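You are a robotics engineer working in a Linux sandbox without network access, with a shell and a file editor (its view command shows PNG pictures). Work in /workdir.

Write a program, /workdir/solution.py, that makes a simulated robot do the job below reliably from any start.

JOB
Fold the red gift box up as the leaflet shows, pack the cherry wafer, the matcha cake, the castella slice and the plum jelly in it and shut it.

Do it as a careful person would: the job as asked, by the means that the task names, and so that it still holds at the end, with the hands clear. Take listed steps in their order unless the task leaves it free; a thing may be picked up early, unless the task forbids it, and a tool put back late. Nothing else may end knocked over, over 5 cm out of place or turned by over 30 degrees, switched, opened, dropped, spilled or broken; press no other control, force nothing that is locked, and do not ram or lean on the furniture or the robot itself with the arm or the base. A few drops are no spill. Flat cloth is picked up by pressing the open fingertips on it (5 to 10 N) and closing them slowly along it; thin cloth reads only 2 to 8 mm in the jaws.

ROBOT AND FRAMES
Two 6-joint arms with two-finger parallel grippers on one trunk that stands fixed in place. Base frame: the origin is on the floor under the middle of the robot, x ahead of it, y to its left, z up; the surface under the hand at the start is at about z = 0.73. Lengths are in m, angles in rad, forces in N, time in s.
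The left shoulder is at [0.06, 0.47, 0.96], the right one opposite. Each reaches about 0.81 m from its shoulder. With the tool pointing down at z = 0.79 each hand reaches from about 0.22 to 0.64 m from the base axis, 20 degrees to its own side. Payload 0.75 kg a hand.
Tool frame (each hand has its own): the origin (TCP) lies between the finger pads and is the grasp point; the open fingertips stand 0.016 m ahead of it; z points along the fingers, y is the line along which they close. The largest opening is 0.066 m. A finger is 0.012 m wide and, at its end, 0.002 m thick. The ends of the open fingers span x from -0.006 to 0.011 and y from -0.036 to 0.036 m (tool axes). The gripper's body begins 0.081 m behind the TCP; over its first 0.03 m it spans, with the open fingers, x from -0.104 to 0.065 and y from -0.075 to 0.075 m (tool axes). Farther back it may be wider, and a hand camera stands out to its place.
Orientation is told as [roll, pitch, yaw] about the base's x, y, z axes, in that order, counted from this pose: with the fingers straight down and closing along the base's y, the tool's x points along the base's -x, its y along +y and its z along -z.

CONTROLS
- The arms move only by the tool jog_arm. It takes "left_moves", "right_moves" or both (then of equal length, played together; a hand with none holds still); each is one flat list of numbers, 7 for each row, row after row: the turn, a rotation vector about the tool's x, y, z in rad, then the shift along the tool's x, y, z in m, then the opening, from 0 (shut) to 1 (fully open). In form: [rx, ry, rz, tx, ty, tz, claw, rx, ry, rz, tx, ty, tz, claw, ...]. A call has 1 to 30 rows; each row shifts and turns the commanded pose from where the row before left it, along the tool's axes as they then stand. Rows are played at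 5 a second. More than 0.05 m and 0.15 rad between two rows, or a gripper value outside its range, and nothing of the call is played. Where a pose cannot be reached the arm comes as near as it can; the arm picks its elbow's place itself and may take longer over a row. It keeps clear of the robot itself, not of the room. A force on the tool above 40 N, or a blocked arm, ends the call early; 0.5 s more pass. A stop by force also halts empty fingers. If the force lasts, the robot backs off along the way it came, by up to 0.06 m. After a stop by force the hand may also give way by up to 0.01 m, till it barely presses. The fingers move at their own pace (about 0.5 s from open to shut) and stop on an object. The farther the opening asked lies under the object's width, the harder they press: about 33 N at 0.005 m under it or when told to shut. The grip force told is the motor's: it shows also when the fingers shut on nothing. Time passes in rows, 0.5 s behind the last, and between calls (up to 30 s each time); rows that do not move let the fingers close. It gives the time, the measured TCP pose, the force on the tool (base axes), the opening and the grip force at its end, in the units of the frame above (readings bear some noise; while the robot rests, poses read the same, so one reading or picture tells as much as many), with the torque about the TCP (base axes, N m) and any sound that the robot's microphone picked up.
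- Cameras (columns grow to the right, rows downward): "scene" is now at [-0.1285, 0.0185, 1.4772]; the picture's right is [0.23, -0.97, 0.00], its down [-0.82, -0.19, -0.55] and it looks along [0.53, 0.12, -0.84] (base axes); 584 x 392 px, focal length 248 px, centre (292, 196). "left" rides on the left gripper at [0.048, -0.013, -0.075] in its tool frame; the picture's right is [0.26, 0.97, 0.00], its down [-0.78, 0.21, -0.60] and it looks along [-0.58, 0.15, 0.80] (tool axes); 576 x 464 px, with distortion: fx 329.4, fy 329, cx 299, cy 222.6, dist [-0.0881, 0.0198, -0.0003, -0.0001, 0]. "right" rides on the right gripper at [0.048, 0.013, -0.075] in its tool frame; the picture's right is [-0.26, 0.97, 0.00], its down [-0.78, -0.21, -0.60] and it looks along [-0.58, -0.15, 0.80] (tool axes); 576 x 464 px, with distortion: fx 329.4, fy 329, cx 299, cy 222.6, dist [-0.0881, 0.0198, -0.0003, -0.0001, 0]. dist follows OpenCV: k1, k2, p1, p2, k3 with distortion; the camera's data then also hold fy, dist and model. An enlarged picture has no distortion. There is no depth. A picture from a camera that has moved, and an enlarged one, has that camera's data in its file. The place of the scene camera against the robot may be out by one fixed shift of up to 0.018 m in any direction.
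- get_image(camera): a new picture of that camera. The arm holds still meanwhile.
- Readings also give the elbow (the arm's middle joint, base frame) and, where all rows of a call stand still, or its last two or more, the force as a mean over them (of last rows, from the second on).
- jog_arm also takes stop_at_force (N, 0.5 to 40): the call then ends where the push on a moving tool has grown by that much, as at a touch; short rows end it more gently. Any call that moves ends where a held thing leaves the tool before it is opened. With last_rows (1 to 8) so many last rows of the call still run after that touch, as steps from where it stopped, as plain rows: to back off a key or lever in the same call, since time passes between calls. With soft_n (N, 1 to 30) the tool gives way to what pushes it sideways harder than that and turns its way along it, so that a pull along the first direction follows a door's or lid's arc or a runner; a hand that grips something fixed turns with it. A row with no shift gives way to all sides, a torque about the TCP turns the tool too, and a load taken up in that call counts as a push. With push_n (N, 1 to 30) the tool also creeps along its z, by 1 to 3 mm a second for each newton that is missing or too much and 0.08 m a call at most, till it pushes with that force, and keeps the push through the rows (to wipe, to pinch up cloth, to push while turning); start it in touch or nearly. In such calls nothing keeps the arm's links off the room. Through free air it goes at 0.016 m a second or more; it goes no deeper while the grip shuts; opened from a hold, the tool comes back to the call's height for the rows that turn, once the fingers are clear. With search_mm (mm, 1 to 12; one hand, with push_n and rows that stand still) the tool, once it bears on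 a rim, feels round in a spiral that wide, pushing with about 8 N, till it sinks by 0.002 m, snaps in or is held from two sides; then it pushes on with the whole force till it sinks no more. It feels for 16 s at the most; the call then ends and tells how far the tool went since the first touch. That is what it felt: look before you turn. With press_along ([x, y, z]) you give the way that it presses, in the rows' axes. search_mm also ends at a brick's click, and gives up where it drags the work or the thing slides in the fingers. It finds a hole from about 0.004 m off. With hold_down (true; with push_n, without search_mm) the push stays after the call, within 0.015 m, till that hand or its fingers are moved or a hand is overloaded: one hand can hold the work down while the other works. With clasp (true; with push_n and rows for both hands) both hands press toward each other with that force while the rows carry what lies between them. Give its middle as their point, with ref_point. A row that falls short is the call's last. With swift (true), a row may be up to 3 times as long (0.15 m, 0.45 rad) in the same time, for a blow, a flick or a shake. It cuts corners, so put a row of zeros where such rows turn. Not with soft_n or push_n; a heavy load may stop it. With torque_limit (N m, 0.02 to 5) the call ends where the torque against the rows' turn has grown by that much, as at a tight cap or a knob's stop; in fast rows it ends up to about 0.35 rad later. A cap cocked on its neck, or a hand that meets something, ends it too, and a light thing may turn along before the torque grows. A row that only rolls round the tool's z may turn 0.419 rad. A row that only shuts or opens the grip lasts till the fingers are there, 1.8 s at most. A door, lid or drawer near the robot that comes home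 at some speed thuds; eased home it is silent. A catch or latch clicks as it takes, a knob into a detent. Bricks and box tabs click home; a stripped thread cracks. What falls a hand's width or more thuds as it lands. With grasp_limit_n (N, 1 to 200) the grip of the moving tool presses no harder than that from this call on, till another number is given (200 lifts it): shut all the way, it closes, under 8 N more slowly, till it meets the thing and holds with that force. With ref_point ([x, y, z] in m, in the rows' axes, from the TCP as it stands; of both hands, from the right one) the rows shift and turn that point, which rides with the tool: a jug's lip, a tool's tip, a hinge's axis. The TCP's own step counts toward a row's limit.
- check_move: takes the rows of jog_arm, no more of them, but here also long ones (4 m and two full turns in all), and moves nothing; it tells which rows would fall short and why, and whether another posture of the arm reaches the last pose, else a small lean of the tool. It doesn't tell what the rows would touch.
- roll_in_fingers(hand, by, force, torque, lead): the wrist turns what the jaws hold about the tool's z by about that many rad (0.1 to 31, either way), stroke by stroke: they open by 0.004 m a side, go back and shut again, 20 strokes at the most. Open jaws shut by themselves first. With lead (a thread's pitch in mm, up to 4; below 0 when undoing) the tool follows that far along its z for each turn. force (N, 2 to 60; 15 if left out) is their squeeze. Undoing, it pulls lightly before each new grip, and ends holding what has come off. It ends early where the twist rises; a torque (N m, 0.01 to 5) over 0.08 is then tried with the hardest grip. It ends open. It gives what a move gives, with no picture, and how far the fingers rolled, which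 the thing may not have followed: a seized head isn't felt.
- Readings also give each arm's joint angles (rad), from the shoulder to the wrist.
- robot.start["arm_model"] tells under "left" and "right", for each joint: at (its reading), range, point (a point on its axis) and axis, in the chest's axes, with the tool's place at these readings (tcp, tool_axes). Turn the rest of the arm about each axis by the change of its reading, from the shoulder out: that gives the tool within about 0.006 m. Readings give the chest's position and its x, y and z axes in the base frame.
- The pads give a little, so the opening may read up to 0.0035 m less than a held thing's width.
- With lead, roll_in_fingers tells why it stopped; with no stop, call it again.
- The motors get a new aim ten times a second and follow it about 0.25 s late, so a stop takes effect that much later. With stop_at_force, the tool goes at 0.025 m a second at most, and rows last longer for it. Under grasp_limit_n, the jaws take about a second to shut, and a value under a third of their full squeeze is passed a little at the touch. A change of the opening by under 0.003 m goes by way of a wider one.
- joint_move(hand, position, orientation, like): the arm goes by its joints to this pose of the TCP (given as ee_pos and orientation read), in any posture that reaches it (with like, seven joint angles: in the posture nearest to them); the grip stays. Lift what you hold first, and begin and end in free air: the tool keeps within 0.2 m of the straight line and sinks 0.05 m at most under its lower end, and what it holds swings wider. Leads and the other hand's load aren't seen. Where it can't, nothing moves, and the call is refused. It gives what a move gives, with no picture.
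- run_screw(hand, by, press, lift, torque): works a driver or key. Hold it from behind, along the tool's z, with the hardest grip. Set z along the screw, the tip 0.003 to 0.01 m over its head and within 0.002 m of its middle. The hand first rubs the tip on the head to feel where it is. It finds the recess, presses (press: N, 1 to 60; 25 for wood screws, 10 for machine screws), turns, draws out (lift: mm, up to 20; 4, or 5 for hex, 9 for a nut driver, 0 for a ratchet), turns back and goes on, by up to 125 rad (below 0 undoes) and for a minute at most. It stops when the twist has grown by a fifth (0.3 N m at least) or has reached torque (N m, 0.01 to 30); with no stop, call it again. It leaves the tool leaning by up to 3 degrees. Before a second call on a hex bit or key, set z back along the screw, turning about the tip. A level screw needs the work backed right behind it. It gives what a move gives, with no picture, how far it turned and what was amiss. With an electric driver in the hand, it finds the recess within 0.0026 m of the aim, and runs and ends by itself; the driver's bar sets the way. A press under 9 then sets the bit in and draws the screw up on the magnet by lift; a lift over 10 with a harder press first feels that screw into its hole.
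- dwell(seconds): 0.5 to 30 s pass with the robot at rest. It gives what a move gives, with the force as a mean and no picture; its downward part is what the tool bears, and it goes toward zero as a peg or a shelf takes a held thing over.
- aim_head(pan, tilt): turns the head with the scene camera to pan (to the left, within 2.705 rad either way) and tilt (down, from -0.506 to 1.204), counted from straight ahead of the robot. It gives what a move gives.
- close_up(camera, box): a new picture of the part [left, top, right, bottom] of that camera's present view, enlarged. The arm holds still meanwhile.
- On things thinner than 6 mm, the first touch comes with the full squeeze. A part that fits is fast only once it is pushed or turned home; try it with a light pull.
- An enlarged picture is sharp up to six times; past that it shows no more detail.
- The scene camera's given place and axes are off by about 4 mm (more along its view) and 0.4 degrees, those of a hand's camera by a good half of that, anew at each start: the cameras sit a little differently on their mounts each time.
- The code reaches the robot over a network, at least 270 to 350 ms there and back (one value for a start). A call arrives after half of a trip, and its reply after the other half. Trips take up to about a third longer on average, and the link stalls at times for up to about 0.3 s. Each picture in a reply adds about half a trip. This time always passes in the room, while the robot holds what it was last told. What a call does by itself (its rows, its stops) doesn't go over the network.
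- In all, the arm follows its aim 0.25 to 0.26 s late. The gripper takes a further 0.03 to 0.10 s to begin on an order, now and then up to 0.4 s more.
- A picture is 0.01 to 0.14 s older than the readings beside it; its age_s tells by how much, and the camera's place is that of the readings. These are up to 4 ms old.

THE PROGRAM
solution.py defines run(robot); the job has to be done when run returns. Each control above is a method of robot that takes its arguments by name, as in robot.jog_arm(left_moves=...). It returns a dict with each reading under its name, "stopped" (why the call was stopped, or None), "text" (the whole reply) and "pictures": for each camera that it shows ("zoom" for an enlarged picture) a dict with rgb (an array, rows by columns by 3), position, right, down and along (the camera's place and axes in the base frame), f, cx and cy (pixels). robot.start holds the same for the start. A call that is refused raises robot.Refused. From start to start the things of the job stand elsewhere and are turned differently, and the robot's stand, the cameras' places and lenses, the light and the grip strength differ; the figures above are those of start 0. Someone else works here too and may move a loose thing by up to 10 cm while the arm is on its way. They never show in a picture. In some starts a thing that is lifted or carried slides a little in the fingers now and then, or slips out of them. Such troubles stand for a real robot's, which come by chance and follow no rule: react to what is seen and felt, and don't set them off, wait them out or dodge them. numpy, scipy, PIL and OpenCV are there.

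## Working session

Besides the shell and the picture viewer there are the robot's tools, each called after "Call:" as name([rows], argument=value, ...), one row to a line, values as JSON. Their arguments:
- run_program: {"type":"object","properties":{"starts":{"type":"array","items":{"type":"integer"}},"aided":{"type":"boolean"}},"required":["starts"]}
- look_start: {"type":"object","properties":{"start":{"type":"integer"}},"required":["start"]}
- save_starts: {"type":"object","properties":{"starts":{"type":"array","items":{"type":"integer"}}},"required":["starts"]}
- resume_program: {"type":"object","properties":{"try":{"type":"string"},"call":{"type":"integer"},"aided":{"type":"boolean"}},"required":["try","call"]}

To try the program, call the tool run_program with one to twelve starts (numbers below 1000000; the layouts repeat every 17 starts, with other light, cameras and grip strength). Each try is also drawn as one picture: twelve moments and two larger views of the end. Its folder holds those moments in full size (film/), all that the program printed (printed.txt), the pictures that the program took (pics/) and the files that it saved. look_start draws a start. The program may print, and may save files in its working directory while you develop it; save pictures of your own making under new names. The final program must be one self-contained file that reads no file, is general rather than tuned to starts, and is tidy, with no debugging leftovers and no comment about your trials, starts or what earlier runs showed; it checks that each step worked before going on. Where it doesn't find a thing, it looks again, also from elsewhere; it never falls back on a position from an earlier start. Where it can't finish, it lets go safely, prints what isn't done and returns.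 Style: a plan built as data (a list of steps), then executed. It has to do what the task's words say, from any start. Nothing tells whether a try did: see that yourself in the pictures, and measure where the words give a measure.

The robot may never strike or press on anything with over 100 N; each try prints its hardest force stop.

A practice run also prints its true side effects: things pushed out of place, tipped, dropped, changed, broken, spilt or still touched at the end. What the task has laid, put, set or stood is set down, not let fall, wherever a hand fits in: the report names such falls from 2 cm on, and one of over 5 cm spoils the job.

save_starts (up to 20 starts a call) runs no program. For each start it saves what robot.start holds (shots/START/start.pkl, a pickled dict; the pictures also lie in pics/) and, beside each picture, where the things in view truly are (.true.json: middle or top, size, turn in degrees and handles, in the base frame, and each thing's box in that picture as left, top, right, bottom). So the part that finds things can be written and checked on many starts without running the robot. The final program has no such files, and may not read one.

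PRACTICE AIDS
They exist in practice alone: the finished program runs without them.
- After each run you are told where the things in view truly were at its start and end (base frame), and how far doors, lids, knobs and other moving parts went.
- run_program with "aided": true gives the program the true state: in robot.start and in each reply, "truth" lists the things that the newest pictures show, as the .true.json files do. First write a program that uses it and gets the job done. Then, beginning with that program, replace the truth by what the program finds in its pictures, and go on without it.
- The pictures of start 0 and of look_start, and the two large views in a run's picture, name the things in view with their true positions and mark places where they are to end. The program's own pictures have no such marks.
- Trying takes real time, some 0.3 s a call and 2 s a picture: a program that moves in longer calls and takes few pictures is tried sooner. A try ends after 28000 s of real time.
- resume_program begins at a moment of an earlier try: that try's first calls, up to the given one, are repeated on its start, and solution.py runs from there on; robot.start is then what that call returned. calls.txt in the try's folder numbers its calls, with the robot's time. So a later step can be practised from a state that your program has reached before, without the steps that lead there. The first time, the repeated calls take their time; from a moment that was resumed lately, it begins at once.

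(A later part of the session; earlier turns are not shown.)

```bash
cd /workdir; cat src/f_box.py src/g_ways.py src/h_plan.py
```

```text
from e_robot import *  # DEV
# ----------------------------------------------------------------- the box

def both(half):
    """A symmetric outline from its half with positive u."""
    return half + [(-u, v) for u, v in half[::-1]]


# Each panel of the flat blank: its parent, a point of its crease, the way out from there, and its outline (mm).
PANELS = {
    "floor": (None, (0, 0), (0, 0), both([(91.6, -81.7), (91.6, 81.6)])),
    "front wall": ("floor", (0, -81.7), (0, -1), both([(92.5, -81.7), (93.4, -130)])),
    "wall top": ("front wall", (0, -130), (0, -1), both([(89.3, -130), (88.9, -136.5)])),
    "inner wall": ("wall top", (0, -136.5), (0, -1), both([(88.9, -136.5), (86.3, -183.2)])),
    "back wall": ("floor", (0, 81.6), (0, 1), both([(91.7, 81.6), (91.7, 129.4)])),
    "lid": ("back wall", (0, 129.4), (0, 1), both([(87.9, 129.4), (87.9, 282.6)])),
    "flap": ("lid", (0, 282.6), (0, 1), both([(82.4, 282.6), (70.8, 323.3)])),
}
for _side, _s in (("near", -1), ("far", 1)):
    for _name, _parent, _point, _out, _outline in (
            ("side", "floor", (91.6, 0), (1, 0), [(91.6, -79), (139.9, -79), (139.9, 79), (91.6, 79)]),
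            ("front ear", _side + " side", (91.6, -78.2), (0, -1),
             [(95.2, -78.2), (95.2, -138.6), (128.1, -138.6), (138, -118.5), (138, -78.2)]),
            ("back ear", _side + " side", (91.6, 78.2), (0, 1),
             [(95.1, 78.2), (95.1, 134.1), (127.9, 134.1), (138, 113.9), (138, 78.2)]),
            ("wing", "lid", (87, 220), (1, 0),
             [(87, 276.7), (127.3, 261.1), (127.3, 180.3), (118.7, 163.3), (108.6, 148.7), (99.6, 140.4),
              (87, 136.7)])):
        PANELS[_side + " " + _name] = (_parent, (_s * _point[0], _point[1]), (_s * _out[0], _out[1]),
                                       [(_s * u, v) for u, v in _outline])


class Box:
    """The box as it lies: the floor's place and the angle of each crease (degrees).

    The lid lies to the robot's left (side 1) or right (side -1). Places are told as if it lay to the left, and u runs
    away from the robot, so that both cases read the same."""

    def __init__(self, side, place, angles=None):
        self.side, self.place = side, np.array(place, float)
        self.angles = dict.fromkeys(PANELS, 0.0) if angles is None else dict(angles)
        self.front_hand, self.lid_hand = HANDS[::-side]
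        self.basis = turn(UP * place[2]) * vec(1, side, 1)[:, None]
        self.origin = vec(place[0], side * place[1], TABLE)

    def at(self, place):
        return Box(self.side, place, self.angles)

    def bent(self, changes):
        return Box(self.side, self.place, {**self.angles, **changes})

    def point(self, u, v, z=0.0):
        return self.origin + self.basis @ vec(u, v, z) * MM

    def tipped(self, way, v, angle):
        """A waypoint after turning about the line across the box at v; over 0 degrees the box's front end rises."""
        return way.turned(self.point(0, v), np.cross(self.basis[:, 2], self.basis[:, 1]) * np.radians(angle))

    def frame(self, name):
        """Rotation and shift that take a panel's flat points (m, from the card's middle plane) to the base frame."""
        parent, point, out, _ = PANELS[name]
        if parent is None:
            return self.basis, self.origin + UP * CARD / 2
        rot, shift = self.frame(parent)
        pivot, step = vec(*point, 0) * MM, turn(vec(out[1], -out[0], 0) * np.radians(self.angles[name]))
        return rot @ step, shift + rot @ (pivot - step @ pivot)

    def pinch(self, name, at, heading, facing=1):
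        """Shut jaws on a panel: their ends at a point of the flat blank, pointing along a heading in it."""
        rot, shift = self.frame(name)
        z, x = rot @ unit((*heading, 0)), facing * rot @ unit((heading[1], -heading[0], 0))
        return Way(rot @ vec(*at, 0) * MM + shift, np.stack([x, np.cross(z, x), z], 1), speed=0.08)

    def rim(self):
        """Points along the edges of all panels."""
        outlines = [self.outline(name) for name in PANELS]
        return np.concatenate([o + s * (np.roll(o, 1, 0) - o) for o in outlines for s in (0, 1 / 3, 2 / 3)])

    def outline(self, name, face=0.0):
        rot, shift = self.frame(name)
        flat = np.array(PANELS[name][3]) * MM
        return np.c_[flat, np.full(len(flat), face * CARD / 2)] @ rot.T + shift
from f_box import *  # DEV
# ------------------------------------------------- the ways of the fingers

WIDTH = {"side": 48.3, "wing": 40.3, "flap": 40.7, "wall": 46.7}     # mm, from a panel's crease to its free edge
DEPTH = 18                                                          # mm of a panel that the jaws take
PINCH = 128                                                         # degrees to which the shut jaws can bend a panel
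SCOOP = 48                                                          # degrees at which the jaws take a lying panel


class Crease:
    """A crease that lies on the table, as one hand works on it.

    Places are in mm: inward from the crease, along it from the spot worked at, and up from the table."""

    def __init__(self, box, name, hand, spot=0.0, along=1, lean=30):
        _, point, out, _ = PANELS[name]
        run = np.abs(vec(out[1], out[0], 0))
        self.name, self.hand, self.lean = name, hand, lean
        self.origin = box.point(*(vec(*point, 0) + spot * run))
        self.basis = box.basis @ np.stack([-vec(*out, 0), along * run, UP], 1)
        self.width = WIDTH[name.split()[-1]]
        self.stem = 54.8 if name == "front wall" else 0.0        # the panels between the crease and the last one

    def axes(self, x, z):
        x, z = self.basis @ x, self.basis @ z
        return np.stack([x, np.cross(z, x), z], 1)

    def upright(self, angle):
        """Tool axes in the plane of the panel when it stands at this angle."""
        out, along = vec(-cosd(angle), 0, sind(angle)), vec(0, 1, 0)
        return self.axes(-along * cosd(self.lean) - out * sind(self.lean),
                         along * sind(self.lean) - out * cosd(self.lean))

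    def askew(self, yaw, dip, lean):
        """Tool axes with the fingertips' line yawed from the crease and dipped, and the fingers leaning inward."""
        x = vec(sind(yaw) * cosd(dip), -cosd(yaw) * cosd(dip), -sind(dip))
        return self.axes(x, unit((sind(lean), (cosd(lean) * x[2] - sind(lean) * x[0]) / x[1], -cosd(lean))))

    def way(self, inward, up, rot, gap=0.0, finger=0, along=0.0, push=0.0, down=0.0, speed=0.06, x=TIP[0]):
        """A waypoint for the end of the outer finger (-1), the inner one (1) or their middle (0); gap in mm."""
        sense = finger * np.sign(rot[:, 1] @ self.basis[:, 0])
        return Way(self.origin + self.basis @ vec(inward, along, up) * MM, rot, gap * MM,
                   self.basis @ vec(push, 0, -down), speed, vec(x, sense * gap * MM / 2, TIP[2]))

    def pry(self):
        """The outer finger's corner presses on the edge of a panel that lies flat, lifts it and turns in under it."""
        edge, first = -self.stem - self.width, self.askew(-14, -2, 10)

        def way(out, up, rot, push=0.0, speed=0.03):
            return self.way(edge - out, up, rot, 66, -1, push=push, speed=speed, x=-1.2 * MM)

        return [way(7, 40, first, speed=0.2), way(7, 8, first, speed=0.1), way(7, 0.5, first), way(0, 0.5, first),
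                way(0, 0, first, 2.5), way(0, 12, first, 2.5, 0.02), way(0, 14, self.askew(-14, 30, 20), 2.5),
                way(0, 14, self.askew(15, 30, 25), 2.5), way(0, 14, self.upright(SCOOP), 2.5)]

    def slip_under(self):
        """The open jaws come down before the edge of a panel that is held off the table, and pass round it."""
        edge, rot = -self.stem - self.width, self.upright(SCOOP)
        return [self.way(edge - 22, 70, rot, 66, -1, speed=0.2), self.way(edge - 22, 6, rot, 66, -1, speed=0.1),
                self.way(edge + 10, 6, rot, 66, -1)]

    def scoop(self):
        """With the outer finger under its edge, the jaws shut on a panel and so bend it up."""
        edge, rot = -self.stem - self.width, self.upright(SCOOP)
        return [self.way(edge + 10, 6, rot, 66, -1, speed=0.03), self.way(edge + 10, 6, rot, 16, -1),
                self.holding(25, 0).but(rot=rot, speed=0.02), self.holding(SCOOP, 20).but(speed=0.03)]

    def holding(self, angle, stem=None, gap=0.0):
        """The jaws on the last panel, which stands at this angle; the panels before it at the angle `stem`."""
        stem, r = angle if stem is None else stem, self.width - DEPTH
        return self.way(-self.stem * cosd(stem) - r * cosd(angle), 1.5 + self.stem * sind(stem) + r * sind(angle),
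                        self.upright(angle), gap, speed=0.08)

    def bend(self, start, end):
        return [self.holding(a) for a in np.linspace(start, end, int(abs(end - start) / 12) + 2)]

    def flatten(self, top):
        """The jaws open till the inner finger stands on the card, and the outer one presses the panel further down."""
        foot, r = vec(self.width + 2, 4), self.width - DEPTH

        def way(a, down):
            reach = vec(-r * cosd(a) - 1.5 * sind(a), 1.5 + r * sind(a) - 1.5 * cosd(a)) - foot
            return self.way(*foot, self.upright(90 + np.degrees(np.arctan2(reach[1], -reach[0]))),
                            np.linalg.norm(reach), 1, down=down, speed=0.04)

        return [self.holding(PINCH, gap=5), way(PINCH, 0), way(PINCH, 5)] + [
            way(a, 7) for a in np.linspace(PINCH, top, 5)[1:]]

    def roll(self):
        """The inner finger rolls the inner wall over and down while the outer one backs the front wall."""
        def way(angle, r, lean, gap):
            return self.way(1 + r * sind(angle), 53 + r * cosd(angle), self.upright(90 - lean), gap, 1, speed=0.04)

        rot = self.upright(45)
        return [self.way(-85, 100, rot, speed=0.2), self.way(-75, 62, rot, speed=0.1), self.way(-45, 70, rot),
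                self.way(-20, 82, rot), way(10, 35, 45, 0), way(35, 35, 40, 20), way(60, 36, 30, 44),
                way(80, 36, 22, 48), way(100, 36, 16, 45), way(120, 35, 10, 38), way(140, 34, 3, 30),
                way(155, 33, 0, 22), self.way(3.2, 22, self.upright(90), speed=0.03)]


def ear_ways(box, name, facing, start, end):
    """The jaws, from above on an ear, turn it from one angle to another."""
    _, (u, v), _, _ = PANELS[name]
    return [box.bent({name: a}).pinch(name, (np.sign(u) * 121, v + np.sign(v) * 42), (-u, 0), facing)
            for a in np.linspace(start, end, int(abs(end - start) / 15) + 2)]


def pressing(box, u, v, lean, heading):
    """Fingertips on the card, leaning towards a heading (degrees from the box's u axis)."""
    towards = box.basis @ vec(cosd(heading), sind(heading), 0)
    return [Way(box.point(u, v, 5), axes(towards * sind(lean) - UP * cosd(lean), np.cross(UP, towards)), 0.03,
                speed=0.03)]
from g_ways import *  # DEV
# --------------------------------------------------- choosing how and where

# The gripper as balls: middles in tool axes and radii (mm).
BALLS = np.array([(-2, 0, -10, 14), (-5, 0, -35, 24), (-5, 0, -65, 30), (0, -55, -96, 23), (0, 0, -96, 30),
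                  (0, 55, -96, 23), (55, 0, -72, 24), (-76, 0, -115, 33), (0, 0, -140, 40), (0, 0, -200, 35)]) * MM
FOREARM = 0.045
SLAB = (0.178, 0.845)       # the robot's own top plate ends at this x and lies under this z
# Places that the box may be slid to: x, y and yaw.
PLACES = np.array(list(product(np.arange(0.34, 0.49, 0.02), np.arange(-0.16, 0.11, 0.02),
                               np.radians(np.arange(-35, 21, 5)))))


def balls(tcp, rot):
    """Middles of the balls that make up the gripper."""
    return tcp[..., None, :] + BALLS[:, :3] @ np.swapaxes(rot, -1, -2)


def body(arm, tcp, rot):
    """Middles and radii of the balls that make up a gripper and its forearm along a path."""
    hand = balls(tcp, rot)
    wrist, elbow = hand[:, -1:], arm.elbow(arm.postures(tcp, rot)[0][0])[:, None]
    middles = np.concatenate([hand, wrist + vec(0.15, 0.3, 0.5, 0.75)[:, None] * (elbow - wrist)], 1)
    return middles.reshape(-1, 3), np.tile(np.r_[BALLS[:, 3], [FOREARM] * 4], len(tcp))


def crowding(first, second):
    """How near two bodies come (over 1 is doubtful)."""
    return excess((cdist(first[0], second[0]) - first[1][:, None] - second[1]).min(), 0.035, 0.015)


class Move:
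    """A hand's part in a step: build(box, *option) gives its path for each of some options."""

    def __init__(self, hand, build, *choices):
        self.hand, self.build, self.options = hand, build, list(product(*choices))
        self.option = self.options[0]

    def path(self, box):
        return self.build(box, *self.option)


class Planner(Bench):
    """Picks, for the moves of a step, their options and the box's place so that the arms work at ease."""

    def strain(self, name, tcp, rot):
        """How ill paths of tool poses suit an arm, the robot's own body and the table (over 1 is doubtful)."""
        middles = balls(tcp, rot)
        slab = (np.maximum(middles[..., 0] - SLAB[0], middles[..., 2] - SLAB[1]) - BALLS[:, 3]).min((-1, -2))
        table = (middles[..., 2] - TABLE - BALLS[:, 3])[..., 3:].min((-1, -2))
        things = self.room.gap(middles, BALLS[:, 3]).min((-1, -2))
        return (self.hands[name].postures(tcp, rot)[1].min(0) + excess(slab, 0.015, 0.002)
                + excess(table, 0.015, 0.004) + excess(things, 0.012, 0.002))

    def shifted(self, places):
        """Rotations and shifts that take the box from where it lies to each of some places."""
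        side = self.box.side
        spins = turns(UP, side * (places[:, 2] - self.box.place[2]))
        return spins, places * (1, side, 0) + TABLE * UP - spins @ self.box.origin

    def cramp(self, places):
        """How ill the box fits on the table at each of some places (over 1 is doubtful)."""
        spins, shifts = self.shifted(places)
        points = self.box.rim() @ np.swapaxes(spins, 1, 2) + shifts[:, None]
        lid = spins @ self.box.point(0, 200) + shifts
        return (excess(self.room.gap(points).min(1), 0.02, 0.008) + excess(points[..., 0].min(1), 0.2, 0.19)
                + excess(np.minimum(places[:, 0], lid[:, 0] + 0.02) - self.room.front, 0.08, 0.06))

    def weigh(self, moves, places, extra):
        """The least cost of some moves, with the place of the box and the options that give it."""
        spins, shifts = self.shifted(places)
        paths = [[(tcp @ np.swapaxes(spins, 1, 2) + shifts[:, None], spins[:, None] @ rot)
                  for tcp, rot in (poses(move.build(self.box, *option)) for option in move.options)] for move in moves]
        picks = np.array(list(product(*(range(len(own)) for own in paths))))
        total = extra + sum(np.array([self.strain(move.hand, *path) for path in own])[pick]
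                            for move, own, pick in zip(moves, paths, picks.T))
        best = (np.inf, None, None)
        for pick, place in zip(*np.unravel_index(np.argsort(total, None)[:1500], total.shape)):
            cost = total[pick, place]
            if cost >= best[0]:
                break
            if len(moves) == 2:
                cost += crowding(*(body(self.hands[move.hand], own[k][0][place], own[k][1][place])
                                   for move, own, k in zip(moves, paths, picks[pick])))
            if cost < best[0]:
                best = (cost, places[place], [move.options[k] for move, k in zip(moves, picks[pick])])
        return best

    def choose(self, moves):
        """Give some moves their best options for the box where it lies; gives their cost."""
        cost, _, options = self.weigh(moves, self.box.place[None], 0.0)
        for move, option in zip(moves, options):
            move.option = option
        return cost

    def best_place(self, teams):
        """A place for the box that suits one of some teams of moves better than the present one, if there is any."""
        here = min(map(self.choose, teams))
        fit = self.cramp(PLACES)
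        places, fit = PLACES[fit < 1.5], fit[fit < 1.5]
        if here < 0.7 or not len(places):
            return None
        away = places - self.box.place
        fit += np.linalg.norm(away * (2, 2, 0.4), axis=1)
        fit += np.maximum(self.cramp(places - away / 2) - self.cramp(self.box.place[None]) - 1, 0)
        cost, place, _ = min((self.weigh(team, places, fit) for team in teams), key=lambda best: best[0])
        print('  place', round(here, 1), '->', round(cost, 1), np.round(place * (1, 1, 57.3), 3))  # DEV
        return place if cost < here - 0.5 else None
```

```bash
cd /workdir; cat src/i_work.py src/j_steps.py src/e_robot.py exp.py /tmp/pl.py /tmp/seq2.py
```

```text
from h_plan import *  # DEV
# ---------------------------------------------------------------- handling

CLEAR = 0.86                # fingertips this high pass over the box and the trays
LEANS = (-30, -15, 0, 15, 30)
BOTH = (1, -1)
DRAG = 5.0                  # N with which the fingertips press on the blank to slide it


class Handler(Planner):
    """Holding, pinching and sliding the box."""

    def approach(self, name, path):
        """Swing a hand to above the start of a path."""
        self.leave(name)
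        first = path[0]
        self.hands.swing(name, [first.but(p=vec(*first.p[:2], max(first.p[2], CLEAR - 0.03)), force=np.zeros(3)),
                                *path])

    def leave(self, name):
        """Take a hand up and out of the work."""
        way = self.hands[name].way
        if way.p[2] < CLEAR - 0.035:
            free = way.but(force=np.zeros(3), speed=0.1)
            back = free.but(0.03 * unit(UP - way.rot[:, 2]))
            self.hands.move({name: [free, back, back.but(p=vec(*back.p[:2], CLEAR - 0.03), speed=0.2)]})

    def rest(self, *names):
        for name in names:
            if np.linalg.norm(self.hands[name].way.p - self.rest_way(name).p) > 0.02:
                self.leave(name)
                self.hands.swing(name, [self.rest_way(name)])

    def holder(self, name, us, vs):
        """The move that holds the card down at one of some points."""
        headings = (-60, -30, 0) if name == self.box.lid_hand else (0, 30, 60)
        return Move(name, pressing, us, vs, (8, 22, 36), headings)

    def press(self, move, force):
        way = move.path(self.box)[0]
        if np.linalg.norm(way.p - self.hands[move.hand].way.p) < 0.01:
            return
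        self.approach(move.hand, [way])
        self.hands.move({move.hand: [way.but(0.01 * UP, speed=0.2), way, way.but(force=-force * UP)]})

    def holds(self, name, thickness=CARD):
        """Whether the jaws lie flat on card of this thickness; if they sit askew they take a new grip."""
        arm = self.hands[name]
        for _ in range(2):
            if arm.width < thickness + 0.7 * MM:
                break
            shut = arm.way.but(p=arm.way.p + arm.way.rot @ (TIP - arm.way.at), at=TIP)
            self.hands.move({name: [shut.but(gap=thickness + 0.014)] * 3 + [shut] * 2})
        return thickness - 2 * MM < arm.width < thickness + 0.7 * MM

    def seize(self, move, thickness=CARD):
        """Pinch the panel at the start of a move's path."""
        path = move.path(self.box)
        grip = path[0]
        wide = grip.but(gap=0.04)
        before = wide.but(-0.035 * grip.rot[:, 2], speed=0.2)
        self.approach(move.hand, [before, *path])
        self.hands.move({move.hand: [before, wide, grip, grip]})
        if not self.holds(move.hand, thickness):
            raise Trouble("the %s hand did not get hold of the card" % move.hand)

    def let_go(self, name):
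        way = self.hands[name].way
        self.hands.move({name: [way.but(gap=0.035)] * 2})
        self.leave(name)

    def slide(self, place):
        """Slide the box to a place by one of its standing sides."""
        def build(box, wall, spot, along, lean, hand):
            return [Crease(box.at(box.place + s * (place - box.place)), wall, hand, spot, along, lean)
                    .holding(box.angles[wall]) for s in np.linspace(0, 1, 6)]

        walls = [wall for wall in ("near side", "far side") if self.box.angles[wall] > 50]
        moves = [Move(name, build, walls, (-40, 0, 40), BOTH, LEANS, [name]) for name in HANDS]
        move = min(moves, key=lambda move: self.choose([move]))
        print('  slide', move.option, round(self.choose([move]), 1))  # DEV
        self.seize(move)
        path = move.path(self.box)
        self.hands.move({move.hand: path + path[-1:]})
        self.box = self.box.at(place)
        self.let_go(move.hand)
        self.rest(move.hand)

    def drag(self, place):
        """Slide the flat blank to a place with both hands pressing on it."""
        start = self.box.place

        def build(box, u, v, lean, heading):
            return [pressing(box.at(start + s * (place - start)), u, v, lean, heading)[0].but(speed=0.06)
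                    for s in np.linspace(0, 1, 5)]

        moves = [self.holder(self.box.front_hand, (-50, 0, 50), (-150, -100)),
                 self.holder(self.box.lid_hand, (-50, 0, 50), (150, 220))]
        for move in moves:
            move.build = build
        print('  drag', self.choose(moves), [m.option for m in moves])  # DEV
        for move in moves:
            self.press(move, DRAG)
        paths = {move.hand: move.path(self.box) for move in moves}
        self.hands.move({name: [way.but(force=DRAG * (0.35 * unit(path[-1].p - path[0].p + 1e-9) - UP)) for way in path]
                         + [path[-1].but(force=-DRAG * UP)] for name, path in paths.items()})
        self.box = self.box.at(place)
        self.rest(*HANDS)

    def stage(self, *teams):
        """Bring the box to where one of some teams of moves has it easy; gives that team, with its options chosen."""
        for _ in range(2):
            place = self.best_place(teams)
            if place is None:
                break
            self.rest(*HANDS)
            (self.slide if self.box.angles["near side"] > 50 else self.drag)(place)
            self.locate()
        team = min(teams, key=self.choose)
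        print('  staged', round(self.choose(team), 1), [m.option for m in team])  # DEV
        return team
from i_work import *  # DEV
# ----------------------------------------------------------------- folding

SPRING = 0.585              # a crease comes back to this share of the farthest that it was bent
HOLD = 5.0                  # seconds for which a crease is held bent


class Folder(Handler):
    """The steps that fold the box."""

    def wait(self, seconds):
        self.hands.take(self.robot.dwell(seconds=seconds))

    def tipper(self, name, pivot, angle):
        """The move that pinches a standing side and tips the box about a line across it."""
        def build(box, wall, spot, along, lean):
            grip = Crease(box, wall, name, spot, along, lean).holding(box.angles[wall])
            return [grip, box.tipped(grip, pivot, angle)]

        walls = [wall for wall in ("near side", "far side") if self.box.angles[wall] > 50]
        return Move(name, build, walls, (50 * np.sign(angle),), BOTH, LEANS)

    def lifter(self, name, panel, spots, top):
        """The move that takes a panel whose edge is held off the table and bends it up."""
        def build(box, *option):
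            crease = Crease(box, panel, name, *option)
            return crease.slip_under() + crease.scoop() + crease.bend(SCOOP, top)

        return Move(name, build, spots, BOTH, (-20, 0, 10, 20, 30, 40))

    def scoop_up(self, panel, tipper, lifter):
        """One hand tips the box, the other takes the panel that this lifts off the table."""
        self.seize(tipper)
        crease = Crease(self.box, panel, lifter.hand, *lifter.option)
        level, tipped = tipper.path(self.box)
        self.approach(lifter.hand, lifter.path(self.box))
        self.hands.move({tipper.hand: tipped})
        self.st('tipped', tipper.hand)  # DEV
        self.hands.move({lifter.hand: crease.slip_under()})
        self.hands.move({tipper.hand: level})
        self.hands.move({lifter.hand: crease.scoop()})
        self.st('scoop', lifter.hand)  # DEV
        if not self.holds(lifter.hand):
            raise Trouble("the %s hand did not get under the %s" % (lifter.hand, panel))
        return crease

    def pry_up(self, panel, choices):
        """One hand holds the blank down, the other lifts the edge of a flat panel and takes it."""
        def build(box, hand, spot, along):
            crease = Crease(box, panel, hand, spot, along)
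            return crease.pry() + crease.scoop() + crease.bend(SCOOP, 90)

        pairs = [(Move(hand, build, [hand], [spot], [along]), self.holder(OTHER[hand], [u], [v]))
                 for hand, spot, along, u, v in choices]
        lifter, hold = self.stage(*pairs)
        crease = Crease(self.box, panel, *lifter.option)
        self.press(hold, 15)
        self.approach(lifter.hand, lifter.path(self.box))
        self.hands.move({lifter.hand: crease.pry() + crease.scoop()})
        self.st('pried', lifter.hand)  # DEV
        if not self.holds(lifter.hand):
            raise Trouble("the %s hand did not get under the %s" % (lifter.hand, panel))
        self.rest(hold.hand)
        return crease

    def crease_over(self, crease, top):
        """Bend a pinched panel over to this angle, hold it there, and bring it back to where it will rest."""
        press = crease.flatten(top)
        self.hands.move({crease.hand: crease.bend(SCOOP, PINCH) + press})
        self.wait(HOLD)
        self.st('over', crease.hand)  # DEV
        self.hands.move({crease.hand: press[::-1] + crease.bend(PINCH, SPRING * top)})
        self.let_go(crease.hand)
        self.box.angles[crease.name] = SPRING * top
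        self.st('free', crease.hand)  # DEV

    def fold_near_side(self):
        front, lid = self.box.front_hand, self.box.lid_hand
        choices = [(front, v, 1, 116, v + 30) for v in (-20, 5, 30, 55)]
        choices += [(lid, v, -1, 116, v - 30) for v in (20, 55)]
        self.crease_over(self.pry_up("near side", choices), 158)

    def fold_far_side(self):
        tipper = self.tipper(self.box.lid_hand, 134, 7)
        lifter = self.lifter(self.box.front_hand, "far side", (-55, -30), PINCH)
        self.stage((tipper, lifter))
        crease = self.scoop_up("far side", tipper, lifter)
        self.let_go(tipper.hand)
        self.rest(tipper.hand)
        self.crease_over(crease, 158)

    def fold_ear(self, panel):
        front = "front" in panel
        hand, other = (self.box.front_hand, self.box.lid_hand)[::1 if front else -1]
        side, top = PANELS[panel][0], 147

        def build(box, facing, stand):
            return ear_ways(box.bent({side: stand}), panel, facing, 0, top)

        fold = Move(hand, build, BOTH, (86,))
        hold = self.holder(other, (0,), (170 if front else -160,))
        self.stage((fold, hold))
        self.press(hold, 10)
        self.seize(fold)
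        path = fold.path(self.box)
        self.hands.move({hand: path})
        self.wait(HOLD)
        self.st('fold', hand)  # DEV
        self.hands.move({hand: [way for way in path[int(SPRING * len(path)):][::-1]]})
        self.let_go(hand)
        self.box.angles[panel] = SPRING * top
        self.st('free', hand)  # DEV

    def raise_front(self):
        tipper = self.tipper(self.box.lid_hand, 82, 5)
        lifter = self.lifter(self.box.front_hand, "front wall", (-40, 0, 40), 92)
        self.stage((tipper, lifter))
        crease = self.scoop_up("front wall", tipper, lifter)
        self.hands.move({lifter.hand: crease.bend(SCOOP, 92)})
        self.wait(HOLD)
        self.st('front', lifter.hand)  # DEV
        self.locate()  # DEV
        self.hands.move({lifter.hand: crease.bend(92, 60)})
        self.let_go(lifter.hand)
        self.let_go(tipper.hand)
        self.box.angles["front wall"] = SPRING * 90
from d_calibrate import *  # DEV
# ------------------------------------------------------ looking and moving

HEAD = dict(pan=0.0, tilt=0.93)


class Bench:
    """The robot at its table: calibrated hands and cameras."""

    def __init__(self, robot):
        self.robot = robot
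        self.hands = Hands(robot)
        self.scene_error = np.zeros(6)
        self.scene = None
        for name in HANDS:
            self.hands[name].read_camera(*View(robot.start["pictures"][name]).told)

    def picture(self, camera):
        reply = self.robot.get_image(camera=camera)
        view = View(reply["pictures"][camera])
        if camera == "scene":
            view.place, view.rot = nudged(view.told, self.scene_error)
            self.scene = view
        else:
            arm = self.hands[camera]
            arm.read_camera(*view.told)
            view.place, view.rot = hand_camera(arm, arm.q, view.told)
            view.hidden = finger_mask(view, arm)
        return view

    def close_up(self, points, margin=8):
        """An enlarged scene picture that shows these points."""
        pixels = self.scene.project(points)
        low, high = pixels.min(0) - margin, pixels.max(0) + margin
        size = self.scene.size * np.clip(((high - low) / self.scene.size).max(), 1 / 6, 1)
        corner = np.clip((low + high - size) / 2, 0, self.scene.size - size)
        reply = self.robot.close_up(camera="scene", box=[int(a) for a in (*corner, *(corner + size))])
        view = View(reply["pictures"]["zoom"])
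        view.place, view.rot = nudged(view.told, self.scene_error)
        return view

    def rest_way(self, name):
        arm = self.hands[name]
        p = vec(0.30, 0.43 * arm.side, 0.96)
        return Way(p, DOWNWARD, JAW, speed=0.24)

    def park(self, names=HANDS):
        paths = {}
        for name in names:
            way = self.hands[name].way
            lifted = way.but(p=vec(*way.p[:2], max(way.p[2], 0.88)), force=np.zeros(3), speed=0.2)
            paths[name] = [lifted, self.rest_way(name)]
        self.hands.move(paths)

    def find_blank(self):
        """Place of the flat blank, and the enlarged picture that showed it."""
        place = rough_blank(self.picture("scene"))
        if place is None:
            return None, None
        view = self.close_up(laid(place, BLANK))
        place, _, agree, _ = fit_blank(view, lambda x: ((view.place, view.rot), x), place, vec(0.05, 0.05, 0.2),
                                       (20, 12, 8, 5))
        return place, view

    def look_round(self, name, place):
        """Pictures of the blank from one hand in many postures; its errors are fitted as they come."""
        arm, shots = self.hands[name], []
        middle = laid(place, vec(0, 0.06))
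        for out, sideways, roll, dx, dy in LOOKS:
            aim = middle + vec(dx, arm.side * dy, 0)
            rot = leaning(arm, aim, out, sideways, roll)
            p = aim - rot @ vec(-0.055, 0, 0.12)
            way = Way(vec(p[0], p[1], max(p[2], 0.84)), rot, JAW, speed=0.2)
            while np.linalg.norm(way.p - 0.21 * rot[:, 2] - arm.shoulder) > 0.56:
                way = way.but(0.02 * unit((arm.shoulder - way.p) * (1, 1, 0)))
            self.hands.move({name: [way, way]})
            view = self.picture(name)
            shot = measure_pose(view, (view.place, view.rot), place, True)
            print(name, 'look', np.round(arm.q, 2), shot and round(shot['share'], 2))  # DEV
            if shot:
                shots.append(dict(shot, q=arm.q))
                arm.error = solve(lambda e: self.arm_residual(arm, shots, e, place), arm.error, 1e-5, 2)[0]
        return shots

    @staticmethod
    def arm_residual(arm, shots, error, place):
        return np.concatenate([pose_residual(s, hand_camera(arm, s["q"], s["view"].told, error), place)
                               for s in shots] + [error / ERROR_SPREAD])

    def calibrate(self):
        """Fit the errors of both arms and all cameras, using the flat blank as the target; gives its place."""
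        for name in HANDS:
            self.hands.jump(name, self.rest_way(name))
        self.robot.aim_head(**HEAD)
        place, view = self.find_blank()
        scene = measure_pose(view, (view.place, view.rot), place, False)
        shots = {}
        for name in HANDS:
            shots[name] = self.look_round(name, place)
            self.park([name])
        arms = [self.hands[name] for name in HANDS]
        fingers = [finger_residual(arm, shots[arm.name]) for arm in arms]

        def residual(x):
            parts = [pose_residual(scene, nudged(view.told, x[3:9]), x[:3]), x[3:9] / np.repeat((0.012, 0.006), 3)]
            for arm, finger, error in zip(arms, fingers, x[9:].reshape(2, -1)):
                gaps = finger(error)
                parts += [self.arm_residual(arm, shots[arm.name], error, x[:3]), gaps / (1 + gaps ** 2) ** 0.25]
            return np.concatenate(parts)

        x = solve(residual, np.r_[place, self.scene_error, arms[0].error, arms[1].error], 1e-5, 5)[0]
        print('calib', np.round(x[:3], 4), 'scene', np.round(x[3:9] * 1e3, 1), 'chi', np.sum(residual(x) ** 2), len(residual(x)), 'share', scene['share'])  # DEV
        print(np.round(x[9:].reshape(2, -1) * 1e3, 1), [np.round(f(e) * 2, 1) for f, e in zip(fingers, x[9:].reshape(2, -1))])  # DEV
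        self.scene_error = x[3:9]
        for arm, error in zip(arms, x[9:].reshape(2, -1)):
            arm.error = error
            arm.way = Way(*arm.tip(), arm.way.gap)
        return x[:3]
import sys,pickle,glob;sys.path.insert(0,'/workdir/src')
from e_robot import *
np.set_printoptions(linewidth=200,suppress=True,precision=4)
def truth(T):
    if not T: return ''
    o=[]
    for t in T:
        n=t['name']
        if n=='red gift box': o.insert(0,'box %s %g tilt %g'%(t['centre'],t['yaw'],t['tilt']))
        elif 'now' in t and abs(t['now'])>0.5: o.append('%s %g'%(n[13:].replace('left ','L').replace('right ','R'),t['now']))
    return '; '.join(o)
def save(b,extra,name='state'):
    pickle.dump(({h:vars(b.hands[h]) for h in HANDS},b.scene_error,extra),open(name+'.pkl','wb'))
def restore(robot,path):
    b=Bench.__new__(Bench);b.robot=robot;b.hands=Hands(robot);b.scene=None
    A,b.scene_error,extra=pickle.load(open(path,'rb'))
    for h in HANDS:
        vars(b.hands[h]).update(A[h]);w=b.hands[h].way
        if not hasattr(w,'at'): w.at=TIP
    return b,extra
class Frame:
    def __init__(s,place): s.o=vec(place[0],place[1],TABLE);s.R=turn(UP*place[2])
    def p(s,*a): return s.o+s.R@vec(*a)*MM
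    def d(s,*a): return s.R@vec(*a)
    def inv(s,p): return s.R.T@(p-s.o)/MM
def rep(b,F,tag,pic=True,hands=HANDS):
    s=''
    for h in hands:
        a=b.hands[h];s+=' %s %s err %s f %s w %.1f|'%(h[0],np.round(F.inv(a.tip(a.way.at)[0]),1),np.round(F.inv(a.tip(a.way.at)[0])-F.inv(a.way.p),1),np.round(F.R.T@a.felt),a.width*1e3)
    T=b.hands.reply.get('truth')
    if pic:
        if b.scene is None: b.picture('scene')
        pix=b.scene.project(F.p(0,0,30) if pic in (True,1) else F.p(*pic));w=b.scene.size/4.5
        T=b.robot.close_up(camera='scene',box=[int(a) for a in(*(pix-w/2),*(pix+w/2))]).get('truth')
    print(tag,b.hands.reply['t'],s,truth(T),b.hands.heard);b.hands.heard=''
def ang(b,name):
    for t in b.hands.reply.get('truth') or []:
        if t['name']=='red gift box '+name: return t.get('now')
def boxpos(b):
    for t in b.hands.reply.get('truth') or []:
        if t['name']=='red gift box': return t['centre'],t['yaw']
def retruth(b,F,off):
    """frame from truth; off = calibrated minus true"""
    for t in b.hands.reply.get('truth') or []:
        if t['name']=='red gift box':
            G=Frame(vec(t['centre'][0],t['centre'][1],np.radians(t['yaw']))+off);F.o,F.R=G.o,G.R

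from j_steps import *
PIV={'left side':(-91.6,0),'right side':(91.6,0),'front wall':(0,-81.7),'back wall':(0,81.6),'lid':(0,129.4),'lid flap':(0,282.6)}
def myname(n,side):
    n=n[13:].replace('lid wing','wing').replace('lid flap','flap')
    a,b=('near','far')[::side]
    return n.replace('left',a).replace('right',b)
def truebox(T,old,off=None):
    """Box from truth; off=(shift xy, dyaw, about xy)"""
    t=[t for t in T if t['name']=='red gift box']
    if not t: return None
    t=t[0];yaw=np.radians(t['yaw']);side=1 if np.cos(yaw)>0 else -1
    ang=dict(old.angles) if old else dict.fromkeys(PANELS,0.0)
    for k in T:
        if 'now' in k and k['name'].startswith('red gift box'): ang[myname(k['name'],side)]=k['now']
    x0=vec(t['centre'][0],side*t['centre'][1],side*wrap(yaw,np.pi))
    def res(x):
        B=Box(side,x,ang);r=[(x[:2]-x0[:2])*1e3,[np.degrees(x[2]-x0[2])]]
        for k in T:
            if k['name'][13:] in PIV and 'pivot' in k:
                n=myname(k['name'],side);rot,sh=B.frame(n)
                r.append((rot@vec(*PANELS[n][1],0)*MM+sh-k['pivot'])[:2]*1e3)
        return np.concatenate(r)
    x=solve(res,x0,1e-5,2)[0]
    if off is not None:
        p=vec(x[0],side*x[1],0);c=vec(*off[3:5],0);p=turn(UP*off[2])@(p-c)+c+vec(*off[:2],0)
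        x=vec(p[0],side*p[1],x[2]+side*off[2])
    return Box(side,x,ang)
class Count:
    def __init__(s,r,n=0): s.r=r;s.n=n;s.start=r.start;s.Refused=getattr(r,'Refused',Exception)
    def __getattr__(s,k):
        f=getattr(s.r,k)
        def g(**a):
            s.n+=1;return f(**a)
        return g
class Dev(Folder):
    def locate(s,tag=''):
        if s.scene is None: s.picture('scene')
        pts=np.vstack([s.box.outline(n) for n in PANELS])
        pix=s.scene.project(pts);low,high=pix.min(0)-8,pix.max(0)+8
        size=s.scene.size*np.clip(((high-low)/s.scene.size).max(),1/6,1);c=np.clip((low+high-size)/2,0,s.scene.size-size)
        T=s.robot.close_up(camera='scene',box=[int(a) for a in(*c,*(c+size))])['truth']
        was=s.box.place;s.box=truebox(T,s.box,s.off) or s.box
        print('LOC',tag,np.round((s.box.place-was)*(1e3,1e3,57.3),1),np.round(s.box.place*(1,1,57.3),3),truth(T))
    def st(s,tag,*hands):
        o=''
        for h in hands:
            a=s.hands[h];o+=' %s lag %s w%.1f'%(h[0],np.round(s.box.basis.T@(a.tip(a.way.at)[0]-a.way.p)*1e3,1),a.width*1e3)
        r=s.hands.reply
        print(tag,r['t'],'#%d'%s.robot.n,o,truth(r.get('truth')),s.hands.heard,r['stopped'] or '',[k for k in r if 'reach' in k] or '');s.hands.heard=''
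        s.mark('n%d'%s.robot.n)
    def mark(s,name):
        pickle.dump(({h:vars(s.hands[h]) for h in HANDS},s.scene_error,s.box,s.off,s.room),open(name+'.pkl','wb'))
def resume(robot,path,n=0):
    robot=Count(robot,n);s=Dev.__new__(Dev);s.robot=robot;s.hands=Hands(robot);s.scene=None
    if not path.endswith('.pkl'): path=glob.glob('/workdir/runs/%s*'%path)[0][14:]+'/n%d.pkl'%n
    d=pickle.load(open('/workdir/runs/'+path,'rb'));s.scene_error=d[1]
    for h in HANDS:
        vars(s.hands[h]).update(d[0][h]);w=s.hands[h].way
        if not hasattr(w,'at'): w.at=TIP
    if len(d)>=4:
        s.box,s.off=d[2:4]
        if len(d)>4: s.room=d[4]
        else: s.room=pickle.load(open('/workdir/room6.pkl','rb'))
    else:
        s.box=Box(1,d[2]);s.off=np.r_[d[2]-vec(0.454,-0.016,np.radians(5.2)),0.454,-0.016]
    return s
import sys,time;sys.path.insert(0,'/workdir')
from exp import *
import dev
def offline(k):
    class R: start=pickle.load(open('/workdir/shots/%d/start.pkl'%k,'rb'))
    s=Dev.__new__(Dev);s.hands=Hands(R)
    v=View(R.start['pictures']['scene'])
    p=rough_blank(v);side=1 if np.cos(p[2])>0 else -1;s.box=Box(side,vec(p[0],side*p[1],side*wrap(p[2],np.pi)))
    s.room=Room(v,[s.box.outline(n) for n in PANELS])
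    s.room.to_tall=np.maximum(s.room.to_tall,0.645-(0.1+0.005*np.arange(160))[:,None]).astype(np.float32)
    m=np.zeros((160,300),bool);m[:110,110:190]=True
    return s
import sys;sys.path.insert(0,'/workdir')
from exp import *
def run(robot):
    s=resume(robot,'031_start6/cal.pkl',35);H=s.hands;F,L='right','left';robot=s.robot
    s.locate();s.room=Room(s.picture('scene'),[s.box.outline(n) for n in PANELS])
    for f in (s.fold_near_side,s.fold_far_side):
        f();s.rest(L,F);s.locate();s.st('==')
    for n in ('near front ear','far front ear','near back ear','far back ear'):
        s.fold_ear(n)
    s.rest(L,F);s.locate();s.st('==ears')
    s.raise_front()
    s.rest(L,F);s.locate();s.st('==front')
```

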